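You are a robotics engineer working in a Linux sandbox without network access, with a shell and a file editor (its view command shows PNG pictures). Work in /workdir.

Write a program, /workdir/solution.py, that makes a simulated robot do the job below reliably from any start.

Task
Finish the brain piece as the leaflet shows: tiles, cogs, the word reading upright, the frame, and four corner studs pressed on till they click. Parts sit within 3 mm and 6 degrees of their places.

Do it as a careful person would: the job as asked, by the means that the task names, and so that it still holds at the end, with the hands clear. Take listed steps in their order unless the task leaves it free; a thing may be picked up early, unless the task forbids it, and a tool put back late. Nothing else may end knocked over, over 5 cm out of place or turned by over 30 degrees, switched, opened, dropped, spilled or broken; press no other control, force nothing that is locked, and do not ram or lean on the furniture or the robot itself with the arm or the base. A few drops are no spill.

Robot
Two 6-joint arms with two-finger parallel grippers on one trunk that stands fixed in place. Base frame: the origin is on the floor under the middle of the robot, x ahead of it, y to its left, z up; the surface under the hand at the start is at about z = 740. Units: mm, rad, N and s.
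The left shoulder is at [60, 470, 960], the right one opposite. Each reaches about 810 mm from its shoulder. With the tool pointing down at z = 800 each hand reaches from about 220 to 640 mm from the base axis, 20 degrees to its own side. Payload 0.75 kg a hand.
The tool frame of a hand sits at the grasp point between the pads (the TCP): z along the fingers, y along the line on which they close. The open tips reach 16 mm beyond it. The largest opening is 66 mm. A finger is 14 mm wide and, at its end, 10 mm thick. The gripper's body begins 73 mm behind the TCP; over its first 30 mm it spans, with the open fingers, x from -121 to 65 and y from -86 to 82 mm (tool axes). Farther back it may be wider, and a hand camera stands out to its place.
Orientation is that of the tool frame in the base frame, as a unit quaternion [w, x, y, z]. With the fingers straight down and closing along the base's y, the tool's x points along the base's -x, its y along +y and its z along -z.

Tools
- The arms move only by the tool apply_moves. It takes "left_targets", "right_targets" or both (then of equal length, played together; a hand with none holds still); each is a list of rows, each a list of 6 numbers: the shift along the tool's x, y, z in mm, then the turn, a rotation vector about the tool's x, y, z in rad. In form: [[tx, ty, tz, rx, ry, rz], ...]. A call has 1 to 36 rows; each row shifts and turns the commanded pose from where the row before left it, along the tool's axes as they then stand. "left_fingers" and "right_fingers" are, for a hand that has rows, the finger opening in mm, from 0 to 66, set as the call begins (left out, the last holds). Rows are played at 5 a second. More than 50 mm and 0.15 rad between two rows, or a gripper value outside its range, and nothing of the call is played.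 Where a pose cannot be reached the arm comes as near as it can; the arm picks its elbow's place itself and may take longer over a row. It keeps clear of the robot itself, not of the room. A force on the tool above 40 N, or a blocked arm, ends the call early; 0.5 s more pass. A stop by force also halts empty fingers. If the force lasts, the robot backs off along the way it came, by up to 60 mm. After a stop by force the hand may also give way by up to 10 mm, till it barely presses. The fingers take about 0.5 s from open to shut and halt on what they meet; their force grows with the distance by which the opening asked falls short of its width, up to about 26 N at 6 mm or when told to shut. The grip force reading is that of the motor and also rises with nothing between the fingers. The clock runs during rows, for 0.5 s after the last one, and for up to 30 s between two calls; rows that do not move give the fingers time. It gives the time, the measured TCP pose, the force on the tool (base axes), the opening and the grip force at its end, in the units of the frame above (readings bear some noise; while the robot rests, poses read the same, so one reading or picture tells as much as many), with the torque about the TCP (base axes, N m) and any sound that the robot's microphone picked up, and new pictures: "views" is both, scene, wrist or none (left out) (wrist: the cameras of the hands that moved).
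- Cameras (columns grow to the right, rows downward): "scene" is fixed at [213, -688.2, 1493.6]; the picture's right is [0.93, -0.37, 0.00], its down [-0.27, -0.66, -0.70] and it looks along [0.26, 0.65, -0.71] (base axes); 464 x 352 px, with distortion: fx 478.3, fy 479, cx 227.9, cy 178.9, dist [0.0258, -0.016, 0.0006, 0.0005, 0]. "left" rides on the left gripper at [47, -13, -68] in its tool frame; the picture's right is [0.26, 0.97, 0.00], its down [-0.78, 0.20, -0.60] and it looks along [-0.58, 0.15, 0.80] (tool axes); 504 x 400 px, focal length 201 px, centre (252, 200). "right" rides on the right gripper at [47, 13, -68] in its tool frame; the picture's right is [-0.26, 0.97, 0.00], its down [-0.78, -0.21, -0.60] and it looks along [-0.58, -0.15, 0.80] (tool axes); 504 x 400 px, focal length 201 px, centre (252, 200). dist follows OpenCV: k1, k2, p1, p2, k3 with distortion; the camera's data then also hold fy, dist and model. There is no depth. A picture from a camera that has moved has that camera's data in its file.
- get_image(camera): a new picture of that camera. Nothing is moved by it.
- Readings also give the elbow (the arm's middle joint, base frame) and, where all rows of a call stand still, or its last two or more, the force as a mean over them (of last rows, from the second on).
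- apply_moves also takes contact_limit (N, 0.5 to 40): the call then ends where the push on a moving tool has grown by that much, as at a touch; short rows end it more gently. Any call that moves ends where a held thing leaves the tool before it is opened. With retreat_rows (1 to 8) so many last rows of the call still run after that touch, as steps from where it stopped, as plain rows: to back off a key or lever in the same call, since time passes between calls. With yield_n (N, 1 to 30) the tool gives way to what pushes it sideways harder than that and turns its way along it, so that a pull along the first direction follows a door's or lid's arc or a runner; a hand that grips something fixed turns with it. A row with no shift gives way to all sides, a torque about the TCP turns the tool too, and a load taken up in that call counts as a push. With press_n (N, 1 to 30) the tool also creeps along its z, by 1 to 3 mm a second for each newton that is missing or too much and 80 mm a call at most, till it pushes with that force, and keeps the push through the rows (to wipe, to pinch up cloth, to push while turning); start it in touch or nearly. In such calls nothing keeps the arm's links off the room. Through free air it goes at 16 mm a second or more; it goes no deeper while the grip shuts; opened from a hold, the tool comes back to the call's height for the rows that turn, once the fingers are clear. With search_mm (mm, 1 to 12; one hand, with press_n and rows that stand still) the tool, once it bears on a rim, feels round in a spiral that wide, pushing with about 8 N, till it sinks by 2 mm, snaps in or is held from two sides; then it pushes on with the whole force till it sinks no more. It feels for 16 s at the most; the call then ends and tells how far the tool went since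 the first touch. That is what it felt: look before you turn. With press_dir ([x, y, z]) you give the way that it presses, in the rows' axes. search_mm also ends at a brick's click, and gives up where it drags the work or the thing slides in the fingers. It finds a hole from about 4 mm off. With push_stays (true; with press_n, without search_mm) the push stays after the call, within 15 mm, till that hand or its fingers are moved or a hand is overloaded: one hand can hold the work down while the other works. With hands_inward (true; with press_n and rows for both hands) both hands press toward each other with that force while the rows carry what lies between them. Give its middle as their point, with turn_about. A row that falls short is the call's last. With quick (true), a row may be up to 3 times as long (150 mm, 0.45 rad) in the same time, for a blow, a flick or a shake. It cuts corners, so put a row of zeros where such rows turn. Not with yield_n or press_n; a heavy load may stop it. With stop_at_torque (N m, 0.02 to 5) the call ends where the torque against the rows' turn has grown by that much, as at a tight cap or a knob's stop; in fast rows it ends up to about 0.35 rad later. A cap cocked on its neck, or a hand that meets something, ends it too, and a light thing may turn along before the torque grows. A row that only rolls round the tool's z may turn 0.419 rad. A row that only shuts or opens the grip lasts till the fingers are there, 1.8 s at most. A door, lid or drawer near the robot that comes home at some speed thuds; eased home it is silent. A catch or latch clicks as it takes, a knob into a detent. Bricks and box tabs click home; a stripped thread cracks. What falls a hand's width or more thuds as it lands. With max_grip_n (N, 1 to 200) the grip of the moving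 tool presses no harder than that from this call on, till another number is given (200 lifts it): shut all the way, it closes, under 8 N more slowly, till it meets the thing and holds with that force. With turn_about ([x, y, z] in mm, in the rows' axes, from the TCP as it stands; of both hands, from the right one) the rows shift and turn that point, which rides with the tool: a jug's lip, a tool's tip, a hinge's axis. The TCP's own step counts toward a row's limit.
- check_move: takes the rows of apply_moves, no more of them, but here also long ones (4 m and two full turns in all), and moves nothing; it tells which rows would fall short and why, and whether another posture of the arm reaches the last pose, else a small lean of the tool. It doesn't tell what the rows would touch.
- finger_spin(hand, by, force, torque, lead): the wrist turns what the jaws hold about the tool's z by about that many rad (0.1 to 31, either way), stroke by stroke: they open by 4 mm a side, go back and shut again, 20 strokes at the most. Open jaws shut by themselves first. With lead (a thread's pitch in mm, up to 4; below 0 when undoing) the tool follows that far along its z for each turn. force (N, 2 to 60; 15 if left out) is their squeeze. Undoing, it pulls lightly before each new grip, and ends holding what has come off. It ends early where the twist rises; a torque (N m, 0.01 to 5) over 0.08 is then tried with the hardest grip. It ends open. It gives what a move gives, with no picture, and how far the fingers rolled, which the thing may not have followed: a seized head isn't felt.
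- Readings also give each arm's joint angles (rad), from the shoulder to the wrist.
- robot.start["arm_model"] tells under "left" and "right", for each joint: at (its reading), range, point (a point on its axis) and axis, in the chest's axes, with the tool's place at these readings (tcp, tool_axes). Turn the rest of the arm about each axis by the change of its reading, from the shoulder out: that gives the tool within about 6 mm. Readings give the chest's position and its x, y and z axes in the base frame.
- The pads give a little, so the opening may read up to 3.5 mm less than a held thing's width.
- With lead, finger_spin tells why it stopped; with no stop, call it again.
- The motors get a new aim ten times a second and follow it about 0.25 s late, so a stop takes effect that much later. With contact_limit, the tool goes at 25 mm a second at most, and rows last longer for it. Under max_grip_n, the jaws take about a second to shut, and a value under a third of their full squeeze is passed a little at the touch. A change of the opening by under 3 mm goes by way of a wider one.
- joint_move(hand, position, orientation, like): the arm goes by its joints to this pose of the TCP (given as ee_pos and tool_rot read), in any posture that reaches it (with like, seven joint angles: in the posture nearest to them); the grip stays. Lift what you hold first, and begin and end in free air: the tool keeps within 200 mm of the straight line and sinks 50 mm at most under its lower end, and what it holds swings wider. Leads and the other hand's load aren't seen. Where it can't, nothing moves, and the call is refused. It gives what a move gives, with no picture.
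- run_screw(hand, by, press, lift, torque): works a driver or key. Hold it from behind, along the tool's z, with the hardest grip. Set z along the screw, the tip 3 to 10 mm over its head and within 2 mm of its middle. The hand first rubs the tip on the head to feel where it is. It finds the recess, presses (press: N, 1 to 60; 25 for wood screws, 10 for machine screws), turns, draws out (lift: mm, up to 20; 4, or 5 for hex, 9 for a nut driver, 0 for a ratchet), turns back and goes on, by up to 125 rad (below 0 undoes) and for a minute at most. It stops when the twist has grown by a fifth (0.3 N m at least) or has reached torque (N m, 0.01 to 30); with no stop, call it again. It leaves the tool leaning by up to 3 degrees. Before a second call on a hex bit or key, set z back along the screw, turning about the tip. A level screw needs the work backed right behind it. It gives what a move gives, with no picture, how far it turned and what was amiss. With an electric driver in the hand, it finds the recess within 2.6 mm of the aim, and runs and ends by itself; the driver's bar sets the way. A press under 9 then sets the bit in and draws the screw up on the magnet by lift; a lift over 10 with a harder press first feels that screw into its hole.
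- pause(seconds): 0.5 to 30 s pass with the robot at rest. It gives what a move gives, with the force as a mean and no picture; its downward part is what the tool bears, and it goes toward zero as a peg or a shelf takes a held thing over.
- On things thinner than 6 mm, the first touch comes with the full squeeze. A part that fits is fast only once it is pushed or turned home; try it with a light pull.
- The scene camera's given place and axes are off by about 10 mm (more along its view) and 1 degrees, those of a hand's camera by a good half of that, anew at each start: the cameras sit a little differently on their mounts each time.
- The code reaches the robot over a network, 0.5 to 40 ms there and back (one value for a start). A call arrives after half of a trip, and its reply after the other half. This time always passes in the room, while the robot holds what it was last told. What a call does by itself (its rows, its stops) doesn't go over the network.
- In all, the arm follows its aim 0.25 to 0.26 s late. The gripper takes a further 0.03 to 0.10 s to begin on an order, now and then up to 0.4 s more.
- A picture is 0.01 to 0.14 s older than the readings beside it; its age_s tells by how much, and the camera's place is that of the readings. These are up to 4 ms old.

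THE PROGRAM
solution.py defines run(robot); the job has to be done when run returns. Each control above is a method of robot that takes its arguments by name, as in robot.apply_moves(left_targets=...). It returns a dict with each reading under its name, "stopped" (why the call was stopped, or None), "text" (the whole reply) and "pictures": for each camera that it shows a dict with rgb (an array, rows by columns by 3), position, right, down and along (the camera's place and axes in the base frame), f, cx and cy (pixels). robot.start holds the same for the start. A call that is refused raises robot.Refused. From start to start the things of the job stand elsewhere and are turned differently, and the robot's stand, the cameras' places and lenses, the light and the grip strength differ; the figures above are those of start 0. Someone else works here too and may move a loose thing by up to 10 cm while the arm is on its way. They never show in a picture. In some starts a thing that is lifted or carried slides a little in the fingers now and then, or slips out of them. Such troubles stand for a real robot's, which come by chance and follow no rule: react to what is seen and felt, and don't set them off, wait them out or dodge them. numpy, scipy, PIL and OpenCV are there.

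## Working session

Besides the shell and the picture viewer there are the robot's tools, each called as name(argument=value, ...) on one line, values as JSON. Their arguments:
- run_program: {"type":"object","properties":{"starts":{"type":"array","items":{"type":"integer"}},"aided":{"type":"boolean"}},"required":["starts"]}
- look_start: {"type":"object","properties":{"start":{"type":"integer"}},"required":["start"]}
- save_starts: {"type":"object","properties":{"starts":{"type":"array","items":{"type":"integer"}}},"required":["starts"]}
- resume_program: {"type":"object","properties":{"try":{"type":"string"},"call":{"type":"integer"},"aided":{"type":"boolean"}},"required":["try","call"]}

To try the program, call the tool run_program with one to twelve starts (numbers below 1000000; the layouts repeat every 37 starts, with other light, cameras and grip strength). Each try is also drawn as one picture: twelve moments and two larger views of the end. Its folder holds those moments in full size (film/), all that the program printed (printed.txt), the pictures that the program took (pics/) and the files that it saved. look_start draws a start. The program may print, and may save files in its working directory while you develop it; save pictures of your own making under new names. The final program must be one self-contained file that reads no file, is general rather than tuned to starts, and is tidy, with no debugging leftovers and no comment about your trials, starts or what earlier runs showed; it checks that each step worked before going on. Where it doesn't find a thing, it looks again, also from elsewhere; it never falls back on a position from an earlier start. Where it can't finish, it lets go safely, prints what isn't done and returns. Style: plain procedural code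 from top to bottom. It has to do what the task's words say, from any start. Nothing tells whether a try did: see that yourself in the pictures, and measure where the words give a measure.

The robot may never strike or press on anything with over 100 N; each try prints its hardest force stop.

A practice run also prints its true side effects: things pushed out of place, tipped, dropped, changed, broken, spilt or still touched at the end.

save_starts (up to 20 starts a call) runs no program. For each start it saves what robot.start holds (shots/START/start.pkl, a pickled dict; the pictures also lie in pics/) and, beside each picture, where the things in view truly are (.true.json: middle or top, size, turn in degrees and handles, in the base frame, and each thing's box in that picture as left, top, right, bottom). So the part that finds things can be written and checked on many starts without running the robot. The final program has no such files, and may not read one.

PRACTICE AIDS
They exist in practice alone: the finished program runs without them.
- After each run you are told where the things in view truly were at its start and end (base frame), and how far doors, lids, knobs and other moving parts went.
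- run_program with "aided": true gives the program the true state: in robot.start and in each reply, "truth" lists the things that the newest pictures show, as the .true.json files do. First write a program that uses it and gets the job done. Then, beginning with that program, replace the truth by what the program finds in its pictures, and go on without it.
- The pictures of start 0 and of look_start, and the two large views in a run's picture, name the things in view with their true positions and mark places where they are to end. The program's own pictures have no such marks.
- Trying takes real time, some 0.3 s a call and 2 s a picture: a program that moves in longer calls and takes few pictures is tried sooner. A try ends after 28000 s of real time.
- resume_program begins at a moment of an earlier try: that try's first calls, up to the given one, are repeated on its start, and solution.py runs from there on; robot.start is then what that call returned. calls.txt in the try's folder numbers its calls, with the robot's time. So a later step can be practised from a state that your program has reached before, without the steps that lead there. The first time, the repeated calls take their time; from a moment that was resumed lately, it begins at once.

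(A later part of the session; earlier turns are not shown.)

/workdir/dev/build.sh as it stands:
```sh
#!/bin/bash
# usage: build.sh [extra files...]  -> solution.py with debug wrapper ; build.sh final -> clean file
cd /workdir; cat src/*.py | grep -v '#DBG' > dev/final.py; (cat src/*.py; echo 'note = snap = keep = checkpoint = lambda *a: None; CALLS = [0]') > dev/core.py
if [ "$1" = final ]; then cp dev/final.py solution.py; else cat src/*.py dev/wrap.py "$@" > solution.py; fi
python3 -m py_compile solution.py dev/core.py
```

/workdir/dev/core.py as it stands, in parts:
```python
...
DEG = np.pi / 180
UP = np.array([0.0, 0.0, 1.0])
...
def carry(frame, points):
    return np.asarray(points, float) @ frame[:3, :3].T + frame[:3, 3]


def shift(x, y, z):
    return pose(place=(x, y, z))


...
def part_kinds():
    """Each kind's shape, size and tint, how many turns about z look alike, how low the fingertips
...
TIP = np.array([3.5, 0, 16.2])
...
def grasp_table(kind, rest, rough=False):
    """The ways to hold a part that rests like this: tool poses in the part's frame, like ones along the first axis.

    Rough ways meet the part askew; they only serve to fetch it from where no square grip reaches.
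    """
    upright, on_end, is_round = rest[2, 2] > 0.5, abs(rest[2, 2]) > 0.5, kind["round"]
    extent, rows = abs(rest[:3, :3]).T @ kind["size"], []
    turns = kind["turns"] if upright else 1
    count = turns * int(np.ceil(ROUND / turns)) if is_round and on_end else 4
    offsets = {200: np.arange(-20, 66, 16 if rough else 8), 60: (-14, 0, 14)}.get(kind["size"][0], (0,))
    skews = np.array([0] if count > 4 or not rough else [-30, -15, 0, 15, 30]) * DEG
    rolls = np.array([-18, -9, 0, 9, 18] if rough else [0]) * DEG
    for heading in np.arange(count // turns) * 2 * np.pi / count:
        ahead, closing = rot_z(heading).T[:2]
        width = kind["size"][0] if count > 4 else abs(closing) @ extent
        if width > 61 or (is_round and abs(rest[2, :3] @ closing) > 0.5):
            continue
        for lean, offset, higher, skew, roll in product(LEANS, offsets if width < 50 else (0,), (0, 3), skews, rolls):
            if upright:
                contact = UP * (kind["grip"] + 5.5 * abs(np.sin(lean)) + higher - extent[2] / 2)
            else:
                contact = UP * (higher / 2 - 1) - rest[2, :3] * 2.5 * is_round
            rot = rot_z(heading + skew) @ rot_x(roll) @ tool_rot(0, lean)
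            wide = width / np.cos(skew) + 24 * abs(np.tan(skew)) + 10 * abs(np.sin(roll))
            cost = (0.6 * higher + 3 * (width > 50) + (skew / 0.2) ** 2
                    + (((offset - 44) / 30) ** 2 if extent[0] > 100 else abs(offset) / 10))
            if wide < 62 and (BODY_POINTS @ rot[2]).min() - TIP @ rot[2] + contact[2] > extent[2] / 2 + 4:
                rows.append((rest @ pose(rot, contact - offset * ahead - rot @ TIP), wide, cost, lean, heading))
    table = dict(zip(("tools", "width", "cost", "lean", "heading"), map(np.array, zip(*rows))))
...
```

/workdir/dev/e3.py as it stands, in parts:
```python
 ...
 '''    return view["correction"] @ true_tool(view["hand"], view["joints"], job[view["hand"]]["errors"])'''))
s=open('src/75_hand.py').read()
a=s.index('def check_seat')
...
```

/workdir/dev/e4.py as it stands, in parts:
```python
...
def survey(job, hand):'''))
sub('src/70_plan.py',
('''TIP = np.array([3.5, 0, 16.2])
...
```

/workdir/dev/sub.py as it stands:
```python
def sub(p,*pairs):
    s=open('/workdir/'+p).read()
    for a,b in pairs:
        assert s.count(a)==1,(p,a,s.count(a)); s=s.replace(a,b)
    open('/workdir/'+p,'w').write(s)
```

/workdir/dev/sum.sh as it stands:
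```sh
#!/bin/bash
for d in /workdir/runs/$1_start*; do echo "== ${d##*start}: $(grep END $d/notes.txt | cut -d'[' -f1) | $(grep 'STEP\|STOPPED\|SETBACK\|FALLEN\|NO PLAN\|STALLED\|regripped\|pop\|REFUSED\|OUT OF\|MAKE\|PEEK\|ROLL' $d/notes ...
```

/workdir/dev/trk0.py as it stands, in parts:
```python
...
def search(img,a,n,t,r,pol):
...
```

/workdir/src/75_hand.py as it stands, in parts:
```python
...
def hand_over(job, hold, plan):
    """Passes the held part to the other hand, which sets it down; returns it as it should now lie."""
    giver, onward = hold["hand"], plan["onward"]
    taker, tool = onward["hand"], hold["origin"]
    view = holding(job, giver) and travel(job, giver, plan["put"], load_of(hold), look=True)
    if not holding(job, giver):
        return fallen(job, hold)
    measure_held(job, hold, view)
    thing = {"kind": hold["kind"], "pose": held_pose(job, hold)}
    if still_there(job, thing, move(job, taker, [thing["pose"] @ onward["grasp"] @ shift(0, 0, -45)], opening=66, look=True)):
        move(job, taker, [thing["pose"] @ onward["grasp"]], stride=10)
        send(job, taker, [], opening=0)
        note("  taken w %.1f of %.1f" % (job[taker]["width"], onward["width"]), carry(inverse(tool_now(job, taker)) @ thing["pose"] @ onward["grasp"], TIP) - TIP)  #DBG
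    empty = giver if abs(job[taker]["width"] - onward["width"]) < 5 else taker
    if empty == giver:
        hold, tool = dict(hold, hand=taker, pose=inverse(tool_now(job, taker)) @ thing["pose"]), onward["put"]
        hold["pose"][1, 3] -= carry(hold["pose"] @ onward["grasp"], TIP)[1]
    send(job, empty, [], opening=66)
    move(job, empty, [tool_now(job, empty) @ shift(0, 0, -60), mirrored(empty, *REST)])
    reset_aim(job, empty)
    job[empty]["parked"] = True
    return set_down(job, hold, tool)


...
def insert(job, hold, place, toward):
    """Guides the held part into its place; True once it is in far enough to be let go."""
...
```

```bash
cd /workdir; python3 - <<'E'
import sys; sys.path.insert(0,'dev')
from sub import sub
sub('src/75_hand.py',("""    job[empty]["parked"] = True
""","""    job[empty]["parked"] = True
    job["setbacks"] += empty == taker
"""))
E
dev/build.sh; rm -rf dev/src_v8; cp -r src dev/src_v8; awk -F'|' '$1>=436 && $1<=690' runs/031_start149/notes.txt | grep "STEP\|SETBACK\|inspect\|  plan\|FALLEN\|SURVEY\|HEARD\|closed\|PLAN\|hover\|STOP" | cut -c1-135 | sed 's/  */ /g' | head -70
```

```text
439|676|911 inspect stud True 0.79 [ 612.65 -158.71 754.66] tilt 0 yaw -0 False
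439|676|911 plan right final True gap 5 rough False tip 0 lean 50 50 reach 536 587 [593.78 41.37 798.81]
440|680|915 hover 0.77 n 40 l 0.50 [0.25 0.42 0.23] [-0.04 0.01 -0.02]
441|682|918 hover 0.94 n 42 l 0.50 [-0.32 -1.02 0.96] [ 0.07 -0.04 0.02]
448|687|924 closed w 0.1 of 19.0 [-0.14 0.75 0.24] 24.1
450|690|927 SETBACK 1
452|696|934 inspect stud True 0.84 [ 616.43 -148.35 755. ] tilt 0 yaw 0 False
452|696|934 plan right final False gap 4 rough True tip 0 lean 22 22 reach 579 522 [ 440.32 -233.45 766.23]
453|703|939 hover 0.91 n 31 l 0.50 [-0.37 -0.35 0.16] [-0.02 0.02 0.05]
454|705|941 hover 0.92 n 31 l 0.50 [0.62 0.2 0.82] [ 0.07 -0.01 -0.04]
462|711|948 closed w 17.6 of 20.6 [-0.74 1.51 -0.52] 31.4
474|733|980 inspect stud True 0.83 [ 434.47 -239.91 754.85] tilt 0 yaw 0 False
474|733|980 plan right final True gap 5 rough False tip 0 lean 50 50 reach 541 587 [593.78 41.37 798.81]
475|740|985 hover 0.90 n 40 l 0.50 [ 0.64 -0.7 0.7 ] [ 0.02 0.02 -0.04]
476|741|987 hover 0.96 n 42 l 0.50 [ 0.09 0.04 -0.16] [ 0.04 0.04 -0.09]
484|748|994 closed w 0.0 of 19.0 [-0.72 1. 2.25] 24.1
486|751|997 SETBACK 2
488|758|1008 inspect stud False 0.00 [ 447.21 -249.58 753.75] tilt 0 yaw 0 False
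488|758|1008 SETBACK 3
506|806|1058 SURVEY [513.59 -40.17] -89.47019165213534 [('stud', '0.94', 388, -204), ('stud', '0.92', 320, 232), ('stud', '0.90', 504, 
508|812|1066 inspect stud True 0.81 [ 504.75 -243.37 754.74] tilt 0 yaw -1 False
508|812|1066 plan right final True gap 5 rough False tip 0 lean 50 50 reach 535 587 [593.66 41.39 798.81]
509|819|1072 hover 0.94 n 40 l 0.50 [ 0.17 -0.38 1.05] [ 0.03 0.03 -0.08]
510|820|1074 hover 0.99 n 42 l 0.50 [ 0.44 -0.33 -0.01] [ 0.07 -0.01 0. ]
518|826|1081 closed w 0.0 of 19.0 [-0.38 -0.18 -0.84] 25.0
520|830|1085 SETBACK 4
522|836|1092 inspect stud False 0.00 [ 505.58 -253. 753.75] tilt 0 yaw -0 False
522|836|1092 SETBACK 5
540|885|1145 SURVEY [513.45 -40.67] -89.46239899926225 [('stud', '0.93', 388, -204), ('stud', '0.93', 320, 232), ('stud', '0.63', 422, 
542|892|1153 inspect stud True 0.80 [ 388.04 -203.48 753.65] tilt 0 yaw 0 False
542|892|1153 plan right final True gap 5 rough False tip 0 lean 50 50 reach 539 587 [593.51 40.9 798.81]
543|898|1158 hover 0.97 n 40 l 0.50 [ 0.37 -0.71 1.59] [ 0.01 0.05 -0.01]
544|899|1160 hover 0.95 n 42 l 0.50 [-0.04 -0.02 -0.19] [0.03 0.04 0.06]
553|906|1168 closed w 0.0 of 19.0 [-1.05 0.16 0.91] 23.8
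555|910|1170 SETBACK 6
557|916|1181 inspect stud True 0.78 [ 377.28 -196.99 754.21] tilt 0 yaw 0 False
557|916|1181 plan right final True gap 5 rough False tip 0 lean 50 50 reach 543 587 [593.51 40.9 798.81]
558|924|1188 hover 0.91 n 40 l 0.50 [-0.13 -0.1 0.31] [ 0. -0.02 -0.03]
559|926|1191 hover 0.97 n 42 l 0.50 [0.09 0.05 0.15] [ 0. -0.02 0.02]
567|932|1199 closed w 0.0 of 19.0 [-1.2 -0.84 2.33] 23.5
569|935|1201 SETBACK 7
571|943|1211 inspect stud True 0.82 [ 376.28 -211.75 754.42] tilt 0 yaw 0 False
571|943|1211 plan right final True gap 5 rough False tip 0 lean 50 50 reach 530 587 [593.51 40.9 798.81]
572|948|1218 hover 0.94 n 40 l 0.50 [-0.06 0.15 0.27] [-0. -0.01 -0.07]
573|950|1220 hover 0.98 n 42 l 0.50 [-0.14 -0.02 -0.25] [ 0.02 -0.03 -0.07]
581|956|1229 closed w 16.7 of 19.0 [-0.68 0.52 -0.3 ] 31.2
583|960|1236 STOPPED stopped in row 6 (right hand): the held thing left the tool; the commanded pose is now the measured one
583|960|1236 FALLEN [ 379.52 -206.5 802.36]
583|960|1237 SETBACK 8
586|968|1247 inspect stud False 0.00 [ 388.16 -215.75 753.5 ] tilt 0 yaw -0 False
586|968|1247 SETBACK 9
604|1015|1304 SURVEY [513.59 -40.3 ] -89.43180053978362 [('stud', '0.93', 320, 232), ('stud', '0.87', 370, -268), ('stud', '0.64', 422,
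606|1021|1312 inspect stud True 0.65 [ 422.52 -231.07 757.69] tilt 0 yaw 0 False
606|1021|1312 plan right final True gap 5 rough False tip 0 lean 50 50 reach 532 587 [593.6 41.31 798.81]
607|1027|1317 hover 0.38 n 40 l 0.50 [0.05 0.03 0.3 ] [-0.01 0. -0.11]
608|1029|1320 hover 0.46 n 42 l 0.50 [-0.73 0.31 0.42] [-0.04 -0.03 0.08]
615|1034|1326 closed w 11.3 of 19.0 [ 1.71 2.5 -0.69] 30.8
616|1036|1329 FALLEN [ 422.64 -231.46 779.95]
616|1036|1329 SETBACK 10
618|1044|1339 inspect stud False 0.00 [ 428.42 -219.62 753.7 ] tilt 0 yaw -0 False
618|1044|1339 SETBACK 11
636|1092|1396 SURVEY [513.58 -40.19] -89.37628540008907 [('stud', '0.94', 320, 232), ('stud', '0.92', 370, -268), ('stud', '0.43', 572,
638|1098|1403 inspect stud True 0.78 [319.87 232.81 751.26] tilt 31 yaw -1 True
638|1098|1404 plan left final False gap 5 rough False tip 0 lean 11 20 reach 326 496 [380.24 185.76 766.41]
639|1103|1408 hover 0.89 n 34 l 0.50 [ 0.14 -0.15 -0.05] [ 0.03 0.02 -0.13]
640|1104|1410 hover 0.67 n 36 l 0.50 [-0.19 -0.29 -0.12] [-0.04 0.04 0.15]
648|1111|1416 closed w 17.7 of 19.0 [-0.39 -0.15 0.18] 30.7
659|1130|1439 inspect stud True 0.74 [373.33 192.28 753.88] tilt 0 yaw 0 False
659|1130|1439 plan left final True gap 5 rough False tip 0 lean 30 30 reach 476 581 [596.99 52.31 797.03]
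660|1134|1445 hover 0.78 n 38 l 0.50 [-0.1 -0.42 0.65] [-0.01 -0.02 -0.02]
```

```bash
cd /workdir; cat > dev/lean.py <<'E'
import re,sys,glob,collections
S=collections.defaultdict(lambda: collections.Counter())
for pre in sys.argv[1:]:
  for f in glob.glob(f'runs/{pre}_*/notes.txt'):
    kind=None; cur=None
    for l in open(f):
        m=re.search(r'inspect (.*?) (True|False).*tilt (\d+)',l)
        if m: kind=m[1].split()[-1]; tilt=int(m[3])
        m=re.search(r'STEP \d+ (.*)',l)
        if m: kind=m[1].split()[-1]
        m=re.search(r'  plan (\w+) final (\w+) gap (\S+) rough (\w+).*lean (\d+) (\d+)',l)
        if m and tilt<20: cur=(kind,int(round(int(m[5])/10+0.01)*10)); S[cur]['n']+=1; S[cur]['final']+=m[2]=='True'
        elif m: cur=None
        if cur:
            m=re.search(r'closed w (\S+) of (\S+)',l)
            if m:
                S[cur]['w']+=float(m[1]) if float(m[1])>8 else 0; S[cur]['nw']+=float(m[1])>8
                if float(m[1])<float(m[2])-5: S[cur]['miss']+=1
            if 'FALLEN' in l: S[cur]['fall']+=1
            if 'SETBACK' in l: S[cur]['setback']+=1; cur=None
            elif 'regripped' in l: S[cur]['regrip']+=1
            elif 'STEP' in l: cur=None
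for k in sorted(S):
    c=S[k]; print(k,'n',c['n'],'final',c['final'],'miss',c['miss'],'fall',c['fall'],'setback',c['setback'],'regrip',c['regrip'],'w %.1f'%(c['w']/max(c['nw'],1)))
E
python3 dev/lean.py 026 027 028 029 030 031
```

```text
('bar', 0) n 189 final 143 miss 0 fall 4 setback 10 regrip 0 w 22.9
('bar', 10) n 66 final 49 miss 0 fall 2 setback 5 regrip 0 w 23.1
('bar', 20) n 68 final 61 miss 2 fall 4 setback 11 regrip 0 w 23.0
('bar', 30) n 54 final 47 miss 0 fall 2 setback 5 regrip 0 w 22.9
('bar', 40) n 8 final 8 miss 0 fall 0 setback 0 regrip 0 w 22.9
('bar', 50) n 1 final 1 miss 0 fall 0 setback 0 regrip 0 w 22.6
('cog', 0) n 43 final 43 miss 0 fall 0 setback 0 regrip 0 w 39.9
('cog', 10) n 36 final 36 miss 0 fall 0 setback 0 regrip 0 w 40.2
('cog', 20) n 33 final 33 miss 0 fall 0 setback 2 regrip 0 w 35.7
('cog', 30) n 7 final 7 miss 0 fall 0 setback 1 regrip 0 w 34.0
('cog', 40) n 11 final 11 miss 0 fall 0 setback 0 regrip 0 w 29.2
('cog', 50) n 6 final 6 miss 0 fall 0 setback 0 regrip 0 w 37.2
('stud', 0) n 44 final 42 miss 0 fall 0 setback 2 regrip 0 w 17.6
('stud', 10) n 135 final 129 miss 0 fall 0 setback 3 regrip 1 w 17.6
('stud', 20) n 61 final 59 miss 0 fall 0 setback 0 regrip 0 w 17.6
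('stud', 30) n 27 final 26 miss 0 fall 0 setback 0 regrip 0 w 17.7
('stud', 40) n 24 final 24 miss 0 fall 1 setback 2 regrip 0 w 17.4
('stud', 50) n 14 final 14 miss 7 fall 4 setback 10 regrip 1 w 16.2
('tile', 0) n 37 final 28 miss 0 fall 0 setback 4 regrip 0 w 16.3
('tile', 10) n 58 final 58 miss 1 fall 0 setback 6 regrip 0 w 16.2
('tile', 20) n 42 final 42 miss 0 fall 0 setback 2 regrip 0 w 16.3
('tile', 30) n 20 final 17 miss 0 fall 0 setback 2 regrip 0 w 16.3
('tile', 40) n 12 final 10 miss 2 fall 0 setback 2 regrip 0 w 16.3
('word', 0) n 27 final 27 miss 0 fall 0 setback 3 regrip 0 w 14.9
('word', 10) n 12 final 12 miss 0 fall 0 setback 1 regrip 0 w 15.3
('word', 20) n 22 final 21 miss 0 fall 0 setback 2 regrip 0 w 32.5
('word', 30) n 17 final 15 miss 0 fall 0 setback 2 regrip 0 w 28.6
('word', 40) n 4 final 2 miss 0 fall 0 setback 0 regrip 0 w 36.9
('word', 50) n 13 final 4 miss 1 fall 0 setback 3 regrip 0 w 50.7
```

```bash
cd /workdir; grep -n "def tool_rot" -A4 src/*.py; python3 - <<'E'
import sys; sys.path.insert(0,'dev')
from sub import sub
sub('src/70_plan.py',("""                contact = UP * (kind["grip"] + 5.5 * abs(np.sin(lean)) + higher - extent[2] / 2)
""","""                beyond = 7.5 * np.sin(lean) * abs(np.sin(lean)) * (kind["name"] == "stud")
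                contact = UP * (kind["grip"] + 5.5 * abs(np.sin(lean)) + higher - extent[2] / 2) + beyond * ahead
"""),
("""    Rough ways meet the part askew; they only serve to fetch it from where no square grip reaches.
""","""    Rough ways meet the part askew; they only serve to fetch it from where no square grip reaches.
    Leaning fingers reach past the middle of a stud, which would else squirt out.
"""))
E
dev/build.sh; python3 - <<'E'
import sys; sys.path.insert(0,'/workdir/dev')
from core import *
k=part_kinds()['stud']; t=grasp_table(k,shift(0,0,7.75))
for T,l,c in zip(t['tools'][0],t['lean'],t['cost']):
    if c<0.1 and round(l/DEG)%20==10: print(round(l/DEG),T[:3,2].round(2),carry(T,TIP).round(1))
E
```

```text
src/10_geometry.py:81:def tool_rot(heading, lean):
src/10_geometry.py-82-    """Fingers down, their tips leaning toward the heading, which is also where the camera looks."""
src/10_geometry.py-83-    return rot_z(heading) @ rot_y(-lean) @ np.diag([-1.0, 1.0, -1.0])
src/10_geometry.py-84-
src/10_geometry.py-85-
-30 [-0.5   0.   -0.87] [-1.9  0.   7.3]
-10 [-0.17  0.   -0.98] [-0.2  0.   5.5]
10 [ 0.17  0.   -0.98] [0.2 0.  5.5]
30 [ 0.5   0.   -0.87] [1.9 0.  7.3]
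```

run_program(starts=[148,149,157,158,159,160,161,162,163,164,165,166], aided=true)

```text
start 148: the program ran to its end; ended at 977 s after 628 calls; force stops 0; side effects: none; picture: runs/036_start148/film.png
truly, at the start (base frame, mm): mounted brain panel middle [452.0, -50.0, 764.0], turned -90.0 degrees; teal flower tile middle [419.0, 92.0, 754.0], turned -106.0 degrees; red flower tile middle [669.0, -358.0, 749.0], turned 90.0 degrees; large cog middle [470.0, 154.0, 750.0], turned -178.0 degrees; small cog middle [333.0, -280.0, 750.0], turned -97.0 degrees; word block middle [302.0, 85.0, 747.0], turned -69.0 degrees; teal frame bar middle [460.0, 253.0, 755.0], turned -175.0 degrees; red frame bar middle [557.0, -295.0, 755.0], turned -90.0 degrees; teal frame bar middle [537.0, 362.0, 753.0], turned -164.0 degrees; red frame bar middle [405.0, -208.0, 755.0], turned 0.0 degrees; corner stud middle [324.0, 211.0, 751.0], turned 76.0 degrees; corner stud middle [608.0, 229.0, 754.0], turned -93.0 degrees; corner stud middle [505.0, -355.0, 754.0], turned 163.0 degrees; corner stud middle [432.0, -320.0, 754.0], turned 38.0 degrees; gray project board middle [492.0, -50.0, 743.0], turned -90.0 degrees
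truly, at the end (base frame, mm): mounted brain panel middle [453.0, -51.0, 764.0], turned -90.0 degrees; teal flower tile middle [495.0, -89.0, 761.0], turned 180.0 degrees; red flower tile middle [429.0, -92.0, 761.0], turned 0.0 degrees; large cog middle [406.0, -4.0, 765.0], turned -167.0 degrees; small cog middle [449.0, 3.0, 765.0], turned -88.0 degrees; word block middle [395.0, -73.0, 758.0], turned -90.0 degrees; teal frame bar middle [452.0, 37.0, 765.0], turned 0.0 degrees; red frame bar middle [541.0, -51.0, 765.0], turned -90.0 degrees; teal frame bar middle [452.0, -140.0, 765.0], turned 0.0 degrees; red frame bar middle [364.0, -51.0, 765.0], turned 90.0 degrees; corner stud middle [365.0, 37.0, 782.0], turned 25.0 degrees; corner stud middle [541.0, 36.0, 782.0], turned -110.0 degrees; corner stud middle [540.0, -140.0, 782.0], turned -134.0 degrees; corner stud middle [364.0, -139.0, 782.0], turned 68.0 degrees; gray project board middle [492.0, -50.0, 743.0], turned -90.0 degrees

start 149: the program ran to its end; ended at 826 s after 556 calls; force stops 0; side effects: none; picture: runs/036_start149/film.png
truly, at the start (base frame, mm): mounted brain panel middle [452.0, -50.0, 764.0], turned -90.0 degrees; teal flower tile middle [312.0, -54.0, 748.0], turned 111.0 degrees; red flower tile middle [320.0, -94.0, 751.0], turned 156.0 degrees; large cog middle [306.0, 147.0, 744.0], turned -84.0 degrees; small cog middle [691.0, -332.0, 744.0], turned 103.0 degrees; word block middle [443.0, -206.0, 753.0], turned -127.0 degrees; teal frame bar middle [513.0, 186.0, 755.0], turned -135.0 degrees; red frame bar middle [404.0, -372.0, 755.0], turned 163.0 degrees; teal frame bar middle [414.0, 385.0, 749.0], turned 180.0 degrees; red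 frame bar middle [611.0, -311.0, 755.0], turned 85.0 degrees; corner stud middle [323.0, 230.0, 751.0], turned -121.0 degrees; corner stud middle [302.0, 52.0, 748.0], turned 173.0 degrees; corner stud middle [506.0, -246.0, 754.0], turned -105.0 degrees; corner stud middle [614.0, -162.0, 754.0], turned 142.0 degrees; gray project board middle [492.0, -50.0, 743.0], turned -90.0 degrees
truly, at the end (base frame, mm): mounted brain panel middle [459.0, -47.0, 764.0], turned -89.0 degrees; teal flower tile middle [503.0, -84.0, 761.0], turned 91.0 degrees; red flower tile middle [436.0, -88.0, 761.0], turned -89.0 degrees; large cog middle [411.0, -1.0, 765.0], turned -89.0 degrees; small cog middle [454.0, 7.0, 765.0], turned 151.0 degrees; word block middle [402.0, -70.0, 758.0], turned -89.0 degrees; teal frame bar middle [458.0, 41.0, 765.0], turned 1.0 degrees; red frame bar middle [371.0, -48.0, 765.0], turned -89.0 degrees; teal frame bar middle [460.0, -136.0, 765.0], turned 1.0 degrees; red frame bar middle [547.0, -46.0, 765.0], turned 91.0 degrees; corner stud middle [548.0, -134.0, 782.0], turned 149.0 degrees; corner stud middle [370.0, 39.0, 782.0], turned 130.0 degrees; corner stud middle [372.0, -137.0, 782.0], turned -90.0 degrees; corner stud middle [546.0, 42.0, 782.0], turned 171.0 degrees; gray project board middle [492.0, -50.0, 743.0], turned -90.0 degrees; brain piece leaflet middle [765.0, -32.0, 873.0], turned -90.0 degrees

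start 157: the program ran to its end; ended at 964 s after 613 calls; force stops 0; side effects: none; picture: runs/036_start157/film.png
truly, at the start (base frame, mm): mounted brain panel middle [452.0, 0.0, 764.0], turned -90.0 degrees; teal flower tile middle [461.0, 447.0, 748.0], turned 133.0 degrees; red flower tile middle [340.0, -131.0, 754.0], turned -87.0 degrees; large cog middle [535.0, 144.0, 750.0], turned -155.0 degrees; small cog middle [397.0, -180.0, 750.0], turned -94.0 degrees; word block middle [307.0, 107.0, 748.0], turned -99.0 degrees; teal frame bar middle [489.0, 280.0, 755.0], turned 176.0 degrees; red frame bar middle [529.0, -286.0, 755.0], turned -90.0 degrees; teal frame bar middle [443.0, 369.0, 755.0], turned -168.0 degrees; red frame bar middle [615.0, -245.0, 755.0], turned -90.0 degrees; corner stud middle [605.0, 110.0, 754.0], turned 19.0 degrees; corner stud middle [312.0, 171.0, 748.0], turned 81.0 degrees; corner stud middle [356.0, -303.0, 754.0], turned 38.0 degrees; corner stud middle [295.0, -218.0, 748.0], turned -144.0 degrees; gray project board middle [492.0, 0.0, 743.0], turned -90.0 degrees
truly, at the end (base frame, mm): mounted brain panel middle [461.0, 0.0, 764.0], turned -90.0 degrees; teal flower tile middle [504.0, -37.0, 761.0], turned -90.0 degrees; red flower tile middle [437.0, -40.0, 761.0], turned -90.0 degrees; large cog middle [413.0, 47.0, 765.0], turned -141.0 degrees; small cog middle [456.0, 55.0, 765.0], turned -50.0 degrees; word block middle [403.0, -22.0, 758.0], turned -89.0 degrees; teal frame bar middle [460.0, 88.0, 765.0], turned 0.0 degrees; red frame bar middle [372.0, 0.0, 765.0], turned -90.0 degrees; teal frame bar middle [461.0, -88.0, 765.0], turned 0.0 degrees; red frame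 bar middle [549.0, 0.0, 765.0], turned -90.0 degrees; corner stud middle [549.0, 88.0, 782.0], turned 6.0 degrees; corner stud middle [373.0, 88.0, 782.0], turned 22.0 degrees; corner stud middle [549.0, -88.0, 782.0], turned 53.0 degrees; corner stud middle [373.0, -88.0, 782.0], turned -115.0 degrees; gray project board middle [492.0, 0.0, 743.0], turned -90.0 degrees

start 158: the program ran to its end; ended at 788 s after 546 calls; force stops 0; side effects: none; picture: runs/036_start158/film.png
truly, at the start (base frame, mm): mounted brain panel middle [353.0, -75.0, 764.0], turned 87.0 degrees; teal flower tile middle [445.0, 391.0, 748.0], turned -10.0 degrees; red flower tile middle [345.0, 64.0, 754.0], turned 122.0 degrees; large cog middle [521.0, 15.0, 750.0], turned -37.0 degrees; small cog middle [355.0, -362.0, 750.0], turned -90.0 degrees; word block middle [434.0, 191.0, 753.0], turned 173.0 degrees; teal frame bar middle [400.0, 237.0, 755.0], turned 1.0 degrees; red frame bar middle [493.0, -302.0, 755.0], turned -89.0 degrees; teal frame bar middle [399.0, 292.0, 755.0], turned 1.0 degrees; red frame bar middle [648.0, -324.0, 752.0], turned 164.0 degrees; corner stud middle [359.0, 361.0, 748.0], turned -160.0 degrees; corner stud middle [488.0, 86.0, 754.0], turned -45.0 degrees; corner stud middle [388.0, -228.0, 754.0], turned -149.0 degrees; corner stud middle [437.0, -398.0, 754.0], turned -71.0 degrees; gray project board middle [424.0, -58.0, 743.0], turned -89.0 degrees; brain piece leaflet middle [714.0, -34.0, 873.0], turned -91.0 degrees
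truly, at the end (base frame, mm): mounted brain panel middle [351.0, -71.0, 764.0], turned 87.0 degrees; teal flower tile middle [310.0, -32.0, 761.0], turned -93.0 degrees; red flower tile middle [376.0, -32.0, 761.0], turned 88.0 degrees; large cog middle [395.0, -120.0, 765.0], turned -42.0 degrees; small cog middle [352.0, -126.0, 765.0], turned -73.0 degrees; word block middle [410.0, -51.0, 758.0], turned 88.0 degrees; teal frame bar middle [347.0, -159.0, 765.0], turned 177.0 degrees; red frame bar middle [439.0, -75.0, 765.0], turned -92.0 degrees; teal frame bar middle [354.0, 18.0, 765.0], turned -3.0 degrees; red frame bar middle [263.0, -66.0, 765.0], turned 88.0 degrees; corner stud middle [267.0, 21.0, 782.0], turned 166.0 degrees; corner stud middle [442.0, 13.0, 782.0], turned -48.0 degrees; corner stud middle [435.0, -163.0, 782.0], turned -137.0 degrees; corner stud middle [259.0, -155.0, 782.0], turned -45.0 degrees; gray project board middle [424.0, -58.0, 743.0], turned -89.0 degrees; brain piece leaflet middle [714.0, -34.0, 873.0], turned -91.0 degrees

start 159: the program ran to its end; ended at 985 s after 643 calls; force stops 7, the hardest at 40 N; side effects: none; picture: runs/036_start159/film.png
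truly, at the start (base frame, mm): mounted brain panel middle [452.0, 50.0, 764.0], turned -90.0 degrees; teal flower tile middle [415.0, 219.0, 754.0], turned 71.0 degrees; red flower tile middle [405.0, -251.0, 754.0], turned 166.0 degrees; large cog middle [313.0, 262.0, 748.0], turned -107.0 degrees; small cog middle [724.0, -254.0, 744.0], turned 50.0 degrees; word block middle [599.0, 110.0, 753.0], turned 33.0 degrees; teal frame bar middle [386.0, 354.0, 755.0], turned -14.0 degrees; red frame bar middle [557.0, -195.0, 755.0], turned -90.0 degrees; teal frame bar middle [536.0, 236.0, 755.0], turned 25.0 degrees; red frame bar middle [615.0, -195.0, 755.0], turned -90.0 degrees; corner stud middle [462.0, 438.0, 754.0], turned -111.0 degrees; corner stud middle [420.0, 487.0, 748.0], turned 99.0 degrees; corner stud middle [319.0, 0.0, 748.0], turned -52.0 degrees; corner stud middle [345.0, -94.0, 754.0], turned -45.0 degrees; gray project board middle [492.0, 50.0, 743.0], turned -90.0 degrees
truly, at the end (base frame, mm): mounted brain panel middle [454.0, 48.0, 764.0], turned -91.0 degrees; teal flower tile middle [496.0, 10.0, 761.0], turned -1.0 degrees; red flower tile middle [430.0, 8.0, 761.0], turned 179.0 degrees; large cog middle [407.0, 95.0, 765.0], turned -117.0 degrees; small cog middle [451.0, 103.0, 765.0], turned 68.0 degrees; word block middle [396.0, 27.0, 758.0], turned -90.0 degrees; teal frame bar middle [453.0, -40.0, 765.0], turned -1.0 degrees; red frame bar middle [366.0, 49.0, 765.0], turned -91.0 degrees; teal frame bar middle [455.0, 136.0, 765.0], turned 179.0 degrees; red frame bar middle [542.0, 47.0, 765.0], turned -91.0 degrees; corner stud middle [365.0, -39.0, 782.0], turned 97.0 degrees; corner stud middle [541.0,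 -42.0, 782.0], turned -81.0 degrees; corner stud middle [367.0, 137.0, 782.0], turned -112.0 degrees; corner stud middle [543.0, 134.0, 782.0], turned -16.0 degrees; gray project board middle [492.0, 50.0, 743.0], turned -90.0 degrees
The left arm was stopped: stopped in row 6 (left hand): the force on the tool passed its limit at 40 N (the readings are from after the stop); the commanded pose is now the measured one
The left arm was stopped: stopped in row 6 (left hand): the force on the tool passed its limit at 40 N (the readings are from after the stop); the commanded pose is now the measured one
The left arm was stopped: stopped in row 16 (left hand): the force on the tool passed its limit at 40 N (the readings are from after the stop); the commanded pose is now the measured one
The left arm was stopped: stopped in row 3 (left hand): the force on the tool passed its limit at 40 N (the readings are from after the stop); the commanded pose is now the measured one
The right arm was stopped: stopped in row 3 (right hand): the force on the tool passed its limit at 40 N (the readings are from after the stop); the commanded pose is now the measured one
The right arm was stopped: stopped in row 5 (right hand): the force on the tool passed its limit at 40 N (the readings are from after the stop); the commanded pose is now the measured one
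The right arm was stopped: stopped in row 3 (right hand): the force on the tool passed its limit at 40 N (the readings are from after the stop); the commanded pose is now the measured one

start 160: the program ran to its end; ended at 786 s after 532 calls; force stops 0; side effects: none; picture: runs/036_start160/film.png
truly, at the start (base frame, mm): mounted brain panel middle [402.0, 0.0, 764.0], turned -90.0 degrees; teal flower tile middle [590.0, 106.0, 754.0], turned 122.0 degrees; red flower tile middle [363.0, -177.0, 754.0], turned 168.0 degrees; large cog middle [444.0, 164.0, 750.0], turned -163.0 degrees; small cog middle [583.0, -43.0, 750.0], turned 103.0 degrees; word block middle [382.0, -241.0, 753.0], turned -78.0 degrees; teal frame bar middle [474.0, 409.0, 752.0], turned 6.0 degrees; red frame bar middle [507.0, -245.0, 755.0], turned -90.0 degrees; teal frame bar middle [505.0, 287.0, 755.0], turned -23.0 degrees; red frame bar middle [565.0, -245.0, 755.0], turned -90.0 degrees; corner stud middle [357.0, 135.0, 754.0], turned -146.0 degrees; corner stud middle [259.0, 3.0, 748.0], turned -88.0 degrees; corner stud middle [306.0, -152.0, 754.0], turned -71.0 degrees; corner stud middle [297.0, -220.0, 754.0], turned -145.0 degrees; gray project board middle [442.0, 0.0, 743.0], turned -90.0 degrees; brain piece leaflet middle [712.0, 0.0, 873.0], turned -90.0 degrees
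truly, at the end (base frame, mm): mounted brain panel middle [405.0, 1.0, 764.0], turned -90.0 degrees; teal flower tile middle [448.0, -36.0, 761.0], turned 90.0 degrees; red flower tile middle [382.0, -40.0, 761.0], turned 180.0 degrees; large cog middle [358.0, 47.0, 765.0], turned -167.0 degrees; small cog middle [400.0, 56.0, 765.0], turned 109.0 degrees; word block middle [348.0, -21.0, 758.0], turned -90.0 degrees; teal frame bar middle [405.0, -88.0, 765.0], turned -180.0 degrees; red frame bar middle [317.0, 0.0, 765.0], turned -90.0 degrees; teal frame bar middle [404.0, 89.0, 765.0], turned -180.0 degrees; red frame bar middle [493.0, 1.0, 765.0], turned -90.0 degrees; corner stud middle [317.0, 88.0, 782.0], turned -147.0 degrees; corner stud middle [493.0, 89.0, 782.0], turned -102.0 degrees; corner stud middle [317.0, -88.0, 782.0], turned -72.0 degrees; corner stud middle [493.0, -87.0, 782.0], turned -145.0 degrees; gray project board middle [442.0, 0.0, 743.0], turned -90.0 degrees; brain piece leaflet middle [712.0, 0.0, 873.0], turned -90.0 degrees

start 161: the program ran to its end; ended at 910 s after 590 calls; force stops 0; side effects: none; picture: runs/036_start161/film.png
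truly, at the start (base frame, mm): mounted brain panel middle [452.0, -50.0, 764.0], turned -90.0 degrees; teal flower tile middle [334.0, 149.0, 754.0], turned 3.0 degrees; red flower tile middle [603.0, -45.0, 754.0], turned -43.0 degrees; large cog middle [518.0, 147.0, 750.0], turned -37.0 degrees; small cog middle [593.0, -119.0, 750.0], turned 3.0 degrees; word block middle [313.0, -137.0, 747.0], turned 103.0 degrees; teal frame bar middle [423.0, 241.0, 755.0], turned -4.0 degrees; red frame bar middle [436.0, -345.0, 755.0], turned 179.0 degrees; teal frame bar middle [512.0, 368.0, 753.0], turned 47.0 degrees; red frame bar middle [691.0, -325.0, 753.0], turned -12.0 degrees; corner stud middle [584.0, 117.0, 754.0], turned -162.0 degrees; corner stud middle [631.0, 92.0, 754.0], turned 88.0 degrees; corner stud middle [370.0, -283.0, 754.0], turned 85.0 degrees; corner stud middle [527.0, -203.0, 754.0], turned -72.0 degrees; gray project board middle [492.0, -50.0, 743.0], turned -90.0 degrees
truly, at the end (base frame, mm): mounted brain panel middle [460.0, -49.0, 764.0], turned -90.0 degrees; teal flower tile middle [503.0, -87.0, 761.0], turned 0.0 degrees; red flower tile middle [437.0, -89.0, 761.0], turned -90.0 degrees; large cog middle [414.0, -2.0, 765.0], turned -13.0 degrees; small cog middle [456.0, 5.0, 765.0], turned 30.0 degrees; word block middle [403.0, -71.0, 758.0], turned -90.0 degrees; teal frame bar middle [460.0, 39.0, 765.0], turned 180.0 degrees; red frame bar middle [372.0, -49.0, 765.0], turned -90.0 degrees; teal frame bar middle [459.0, -138.0, 765.0], turned 180.0 degrees; red frame bar middle [549.0, -49.0, 765.0], turned 90.0 degrees; corner stud middle [373.0, 39.0, 782.0], turned 167.0 degrees; corner stud middle [549.0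, 38.0, 782.0], turned 72.0 degrees; corner stud middle [372.0, -137.0, 782.0], turned 102.0 degrees; corner stud middle [548.0, -138.0, 782.0], turned -72.0 degrees; gray project board middle [492.0, -50.0, 743.0], turned -90.0 degrees

start 162: the program ran to its end; ended at 863 s after 572 calls; force stops 0; side effects: none; picture: runs/036_start162/film.png
truly, at the start (base frame, mm): mounted brain panel middle [452.0, 100.0, 764.0], turned -90.0 degrees; teal flower tile middle [319.0, 356.0, 748.0], turned -11.0 degrees; red flower tile middle [506.0, -136.0, 754.0], turned 179.0 degrees; large cog middle [561.0, 271.0, 750.0], turned 78.0 degrees; small cog middle [321.0, -175.0, 748.0], turned -43.0 degrees; word block middle [611.0, 145.0, 753.0], turned 175.0 degrees; teal frame bar middle [472.0, 395.0, 755.0], turned 0.0 degrees; red frame bar middle [557.0, -145.0, 755.0], turned -90.0 degrees; teal frame bar middle [505.0, 461.0, 755.0], turned -4.0 degrees; red frame bar middle [615.0, -145.0, 755.0], turned -90.0 degrees; corner stud middle [312.0, 212.0, 748.0], turned -80.0 degrees; corner stud middle [581.0, 76.0, 754.0], turned 111.0 degrees; corner stud middle [431.0, -187.0, 754.0], turned 27.0 degrees; corner stud middle [381.0, -80.0, 754.0], turned 43.0 degrees; gray project board middle [492.0, 100.0, 743.0], turned -90.0 degrees; brain piece leaflet middle [762.0, 100.0, 873.0], turned -90.0 degrees
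truly, at the end (base frame, mm): mounted brain panel middle [460.0, 99.0, 764.0], turned -90.0 degrees; teal flower tile middle [504.0, 62.0, 761.0], turned 0.0 degrees; red flower tile middle [438.0, 58.0, 761.0], turned -90.0 degrees; large cog middle [413.0, 145.0, 765.0], turned 64.0 degrees; small cog middle [457.0, 154.0, 765.0], turned -131.0 degrees; word block middle [403.0, 77.0, 758.0], turned -90.0 degrees; teal frame bar middle [460.0, 186.0, 765.0], turned 180.0 degrees; red frame bar middle [372.0, 98.0, 765.0], turned -90.0 degrees; teal frame bar middle [460.0, 10.0, 765.0], turned 0.0 degrees; red frame bar middle [549.0, 98.0, 765.0], turned -90.0 degrees; corner stud middle [372.0, 186.0, 782.0], turned -96.0 degrees; corner stud middle [548.0, 187.0, 782.0], turned 80.0 degrees; corner stud middle [548.0, 11.0, 782.0], turned 161.0 degrees; corner stud middle [372.0, 10.0, 782.0], turned 57.0 degrees; gray project board middle [492.0, 100.0, 743.0], turned -90.0 degrees

start 163: the program ran to its end; ended at 1072 s after 697 calls; force stops 0; side effects: none; picture: runs/036_start163/film.png
truly, at the start (base frame, mm): mounted brain panel middle [502.0, 0.0, 764.0], turned -90.0 degrees; teal flower tile middle [343.0, 2.0, 748.0], turned 100.0 degrees; red flower tile middle [548.0, -190.0, 754.0], turned -91.0 degrees; large cog middle [569.0, 216.0, 750.0], turned 171.0 degrees; small cog middle [377.0, -256.0, 749.0], turned 113.0 degrees; word block middle [722.0, -323.0, 751.0], turned 26.0 degrees; teal frame bar middle [470.0, 288.0, 755.0], turned -172.0 degrees; red frame bar middle [607.0, -245.0, 755.0], turned -90.0 degrees; teal frame bar middle [524.0, 444.0, 752.0], turned 149.0 degrees; red frame bar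 middle [665.0, -245.0, 755.0], turned -90.0 degrees; corner stud middle [644.0, 97.0, 754.0], turned 76.0 degrees; corner stud middle [628.0, -83.0, 754.0], turned -119.0 degrees; corner stud middle [440.0, -260.0, 754.0], turned -52.0 degrees; corner stud middle [383.0, -142.0, 754.0], turned 146.0 degrees; gray project board middle [542.0, 0.0, 743.0], turned -90.0 degrees
truly, at the end (base frame, mm): mounted brain panel middle [506.0, 2.0, 764.0], turned -90.0 degrees; teal flower tile middle [549.0, -35.0, 761.0], turned 0.0 degrees; red flower tile middle [483.0, -38.0, 761.0], turned 0.0 degrees; large cog middle [459.0, 48.0, 765.0], turned 167.0 degrees; small cog middle [501.0, 57.0, 765.0], turned -10.0 degrees; word block middle [449.0, -21.0, 758.0], turned -90.0 degrees; teal frame bar middle [505.0, 90.0, 765.0], turned 0.0 degrees; red frame bar middle [417.0, 2.0, 765.0], turned -90.0 degrees; teal frame bar middle [506.0, -86.0, 765.0], turned 0.0 degrees; red frame bar middle [593.0, 3.0, 765.0], turned -90.0 degrees; corner stud middle [417.0, 89.0, 782.0], turned -43.0 degrees; corner stud middle [593.0, 91.0, 782.0], turned 72.0 degrees; corner stud middle [594.0, -85.0, 782.0], turned -141.0 degrees; corner stud middle [418.0, -87.0, 782.0], turned 147.0 degrees; gray project board middle [542.0, 0.0, 743.0], turned -90.0 degrees

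start 164: the program ran to its end; ended at 1096 s after 755 calls; force stops 0; side effects: none; picture: runs/036_start164/film.png
truly, at the start (base frame, mm): mounted brain panel middle [414.0, 25.0, 764.0], turned -178.0 degrees; teal flower tile middle [602.0, 176.0, 754.0], turned -120.0 degrees; red flower tile middle [340.0, -192.0, 754.0], turned 21.0 degrees; large cog middle [538.0, 385.0, 744.0], turned 82.0 degrees; small cog middle [479.0, -376.0, 750.0], turned -148.0 degrees; word block middle [630.0, 18.0, 753.0], turned 71.0 degrees; teal frame bar middle [472.0, 245.0, 755.0], turned 0.0 degrees; red frame bar middle [557.0, -295.0, 755.0], turned -90.0 degrees; teal frame bar middle [472.0, 300.0, 755.0], turned 0.0 degrees; red frame bar middle [615.0, -295.0, 755.0], turned -90.0 degrees; corner stud middle [565.0, 78.0, 754.0], turned 19.0 degrees; corner stud middle [318.0, 223.0, 748.0], turned 124.0 degrees; corner stud middle [390.0, -323.0, 754.0], turned -179.0 degrees; corner stud middle [303.0, -129.0, 748.0], turned 109.0 degrees; gray project board middle [492.0, -50.0, 743.0], turned -90.0 degrees
truly, at the end (base frame, mm): mounted brain panel middle [422.0, 32.0, 764.0], turned -174.0 degrees; teal flower tile middle [389.0, -15.0, 761.0], turned -175.0 degrees; red flower tile middle [379.0, 51.0, 761.0], turned 96.0 degrees; large cog middle [464.0, 83.0, 765.0], turned 57.0 degrees; small cog middle [476.0, 41.0, 765.0], turned -96.0 degrees; word block middle [394.0, 87.0, 758.0], turned -175.0 degrees; teal frame bar middle [510.0, 41.0, 765.0], turned 96.0 degrees; red frame bar middle [412.0, 120.0, 765.0], turned 6.0 degrees; teal frame bar middle [333.0, 24.0, 765.0], turned -84.0 degrees; red frame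 bar middle [431.0, -56.0, 765.0], turned -174.0 degrees; corner stud middle [500.0, 128.0, 782.0], turned 25.0 degrees; corner stud middle [325.0, 111.0, 782.0], turned 24.0 degrees; corner stud middle [343.0, -64.0, 782.0], turned -145.0 degrees; corner stud middle [518.0, -47.0, 782.0], turned 84.0 degrees; gray project board middle [492.0, -50.0, 743.0], turned -90.0 degrees

start 165: the program ran to its end; ended at 844 s after 575 calls; force stops 0; side effects: none; picture: runs/036_start165/film.png
truly, at the start (base frame, mm): mounted brain panel middle [402.0, 0.0, 764.0], turned -90.0 degrees; teal flower tile middle [304.0, 390.0, 754.0], turned -179.0 degrees; red flower tile middle [393.0, -324.0, 754.0], turned 99.0 degrees; large cog middle [260.0, 285.0, 748.0], turned 153.0 degrees; small cog middle [250.0, 36.0, 744.0], turned 168.0 degrees; word block middle [291.0, -179.0, 753.0], turned 37.0 degrees; teal frame bar middle [553.0, 311.0, 755.0], turned -137.0 degrees; red frame bar middle [507.0, -245.0, 755.0], turned -90.0 degrees; teal frame bar middle [477.0, 454.0, 749.0], turned 0.0 degrees; red frame bar middle [565.0, -245.0, 755.0], turned -90.0 degrees; corner stud middle [380.0, 240.0, 754.0], turned -4.0 degrees; corner stud middle [428.0, 332.0, 754.0], turned 29.0 degrees; corner stud middle [699.0, -274.0, 748.0], turned -88.0 degrees; corner stud middle [345.0, -154.0, 754.0], turned 86.0 degrees; gray project board middle [442.0, 0.0, 743.0], turned -90.0 degrees; brain piece leaflet middle [712.0, 0.0, 873.0], turned -90.0 degrees
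truly, at the end (base frame, mm): mounted brain panel middle [403.0, 1.0, 764.0], turned -89.0 degrees; teal flower tile middle [446.0, -36.0, 761.0], turned -89.0 degrees; red flower tile middle [380.0, -40.0, 761.0], turned -179.0 degrees; large cog middle [356.0, 47.0, 765.0], turned 142.0 degrees; small cog middle [399.0, 56.0, 765.0], turned 150.0 degrees; word block middle [345.0, -21.0, 758.0], turned -89.0 degrees; teal frame bar middle [401.0, 89.0, 765.0], turned 1.0 degrees; red frame bar middle [314.0, -1.0, 765.0], turned -89.0 degrees; teal frame bar middle [403.0, -87.0, 765.0], turned -179.0 degrees; red frame bar middle [491.0, 3.0, 765.0], turned -89.0 degrees; corner stud middle [314.0, 88.0, 782.0], turned -33.0 degrees; corner stud middle [490.0, 90.0, 782.0], turned -30.0 degrees; corner stud middle [492.0, -86.0, 782.0], turned -72.0 degrees; corner stud middle [316.0, -88.0, 782.0], turned 86.0 degrees; gray project board middle [442.0, 0.0, 743.0], turned -90.0 degrees; brain piece leaflet middle [712.0, 0.0, 873.0], turned -90.0 degrees

start 166: the program ran to its end; ended at 1011 s after 627 calls; force stops 0; side effects: none; picture: runs/036_start166/film.png
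truly, at the start (base frame, mm): mounted brain panel middle [393.0, 25.0, 764.0], turned 179.0 degrees; teal flower tile middle [333.0, 154.0, 754.0], turned -32.0 degrees; red flower tile middle [296.0, -267.0, 748.0], turned -18.0 degrees; large cog middle [510.0, 349.0, 748.0], turned -81.0 degrees; small cog middle [325.0, -128.0, 750.0], turned -140.0 degrees; word block middle [577.0, -108.0, 753.0], turned 95.0 degrees; teal frame bar middle [497.0, 276.0, 755.0], turned 173.0 degrees; red frame bar middle [455.0, -382.0, 755.0], turned 8.0 degrees; teal frame bar middle [632.0, 151.0, 755.0], turned 87.0 degrees; red frame bar middle [610.0, -300.0, 755.0], turned -90.0 degrees; corner stud middle [564.0, 167.0, 754.0], turned -154.0 degrees; corner stud middle [608.0, -169.0, 754.0], turned 71.0 degrees; corner stud middle [362.0, -184.0, 754.0], turned -39.0 degrees; corner stud middle [407.0, -302.0, 754.0], turned -150.0 degrees; gray project board middle [488.0, -54.0, 743.0], turned -90.0 degrees
truly, at the end (base frame, mm): mounted brain panel middle [399.0, 20.0, 764.0], turned 178.0 degrees; teal flower tile middle [361.0, -21.0, 761.0], turned -92.0 degrees; red flower tile middle [360.0, 44.0, 761.0], turned -2.0 degrees; large cog middle [448.0, 66.0, 765.0], turned 153.0 degrees; small cog middle [454.0, 23.0, 765.0], turned 98.0 degrees; word block middle [379.0, 78.0, 758.0], turned 178.0 degrees; teal frame bar middle [311.0, 22.0, 765.0], turned 88.0 degrees; red frame bar middle [397.0, -68.0, 765.0], turned -1.0 degrees; teal frame bar middle [487.0, 17.0, 765.0], turned 88.0 degrees; red frame bar middle [402.0, 107.0, 765.0], turned -1.0 degrees; corner stud middle [490.0, 105.0, 782.0], turned -170.0 degrees; corner stud middle [485.0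, -71.0, 782.0], turned 83.0 degrees; corner stud middle [314.0, 110.0, 782.0], turned 6.0 degrees; corner stud middle [309.0, -66.0, 782.0], turned -107.0 degrees; gray project board middle [488.0, -54.0, 743.0], turned -90.0 degrees
```

```bash
cd /workdir; python3 dev/endcheck.py 036; dev/sum.sh 036; python3 dev/lean.py 036 | grep stud
```

```text
036_start148 13 {}
036_start149 13 {}
036_start157 13 {}
036_start158 13 {}
036_start159 13 {}
036_start160 13 {}
036_start161 13 {}
036_start162 13 {}
036_start163 13 {}
036_start164 13 {}
036_start165 13 {}
036_start166 13 {}
== 148: 628|977|1498 END 13  | 
== 149: 556|826|1261 END 13  | 
== 157: 613|964|1475 END 13  | [4]224:S1; [6]321:S1; 323:S2; [8]446:STALLED; 
== 158: 546|788|1222 END 13  | [9]429:PEEK True; 
== 159: 643|985|1617 END 13  | [1]76:STOP; 78:STOP; [4]181:S1; 182:STOP; 183:STOP; 183:S2; [8]445:STOP; 458:STALLED; 467:STOP; 472:STALLED; 476:STOP; 
== 160: 532|786|1232 END 13  | 
== 161: 590|910|1419 END 13  | [3]139:S1; 141:S2; 
== 162: 572|863|1301 END 13  | [2]109:STALLED; 112:S1; [8]375:FALLEN [ 615.81 -146; 
== 163: 697|1072|1621 END 13  | [1]90:S1; [8]428:S1; 
== 164: 755|1096|1793 END 13  | [4]194:S1; [7]454:S1; [8]578:S1; 
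== 165: 575|844|1325 END 13  | [8]405:S1; 
== 166: 627|1011|1544 END 13  | [5]219:S1; 221:S2; 262:S3; [7]407:STALLED; 
('stud', 0) n 5 final 5 miss 0 fall 0 setback 0 regrip 0 w 17.8
('stud', 10) n 27 final 25 miss 0 fall 0 setback 0 regrip 0 w 17.7
('stud', 20) n 8 final 8 miss 0 fall 0 setback 0 regrip 0 w 17.6
('stud', 30) n 6 final 5 miss 0 fall 0 setback 0 regrip 0 w 17.6
('stud', 40) n 5 final 5 miss 0 fall 0 setback 0 regrip 0 w 17.4
```

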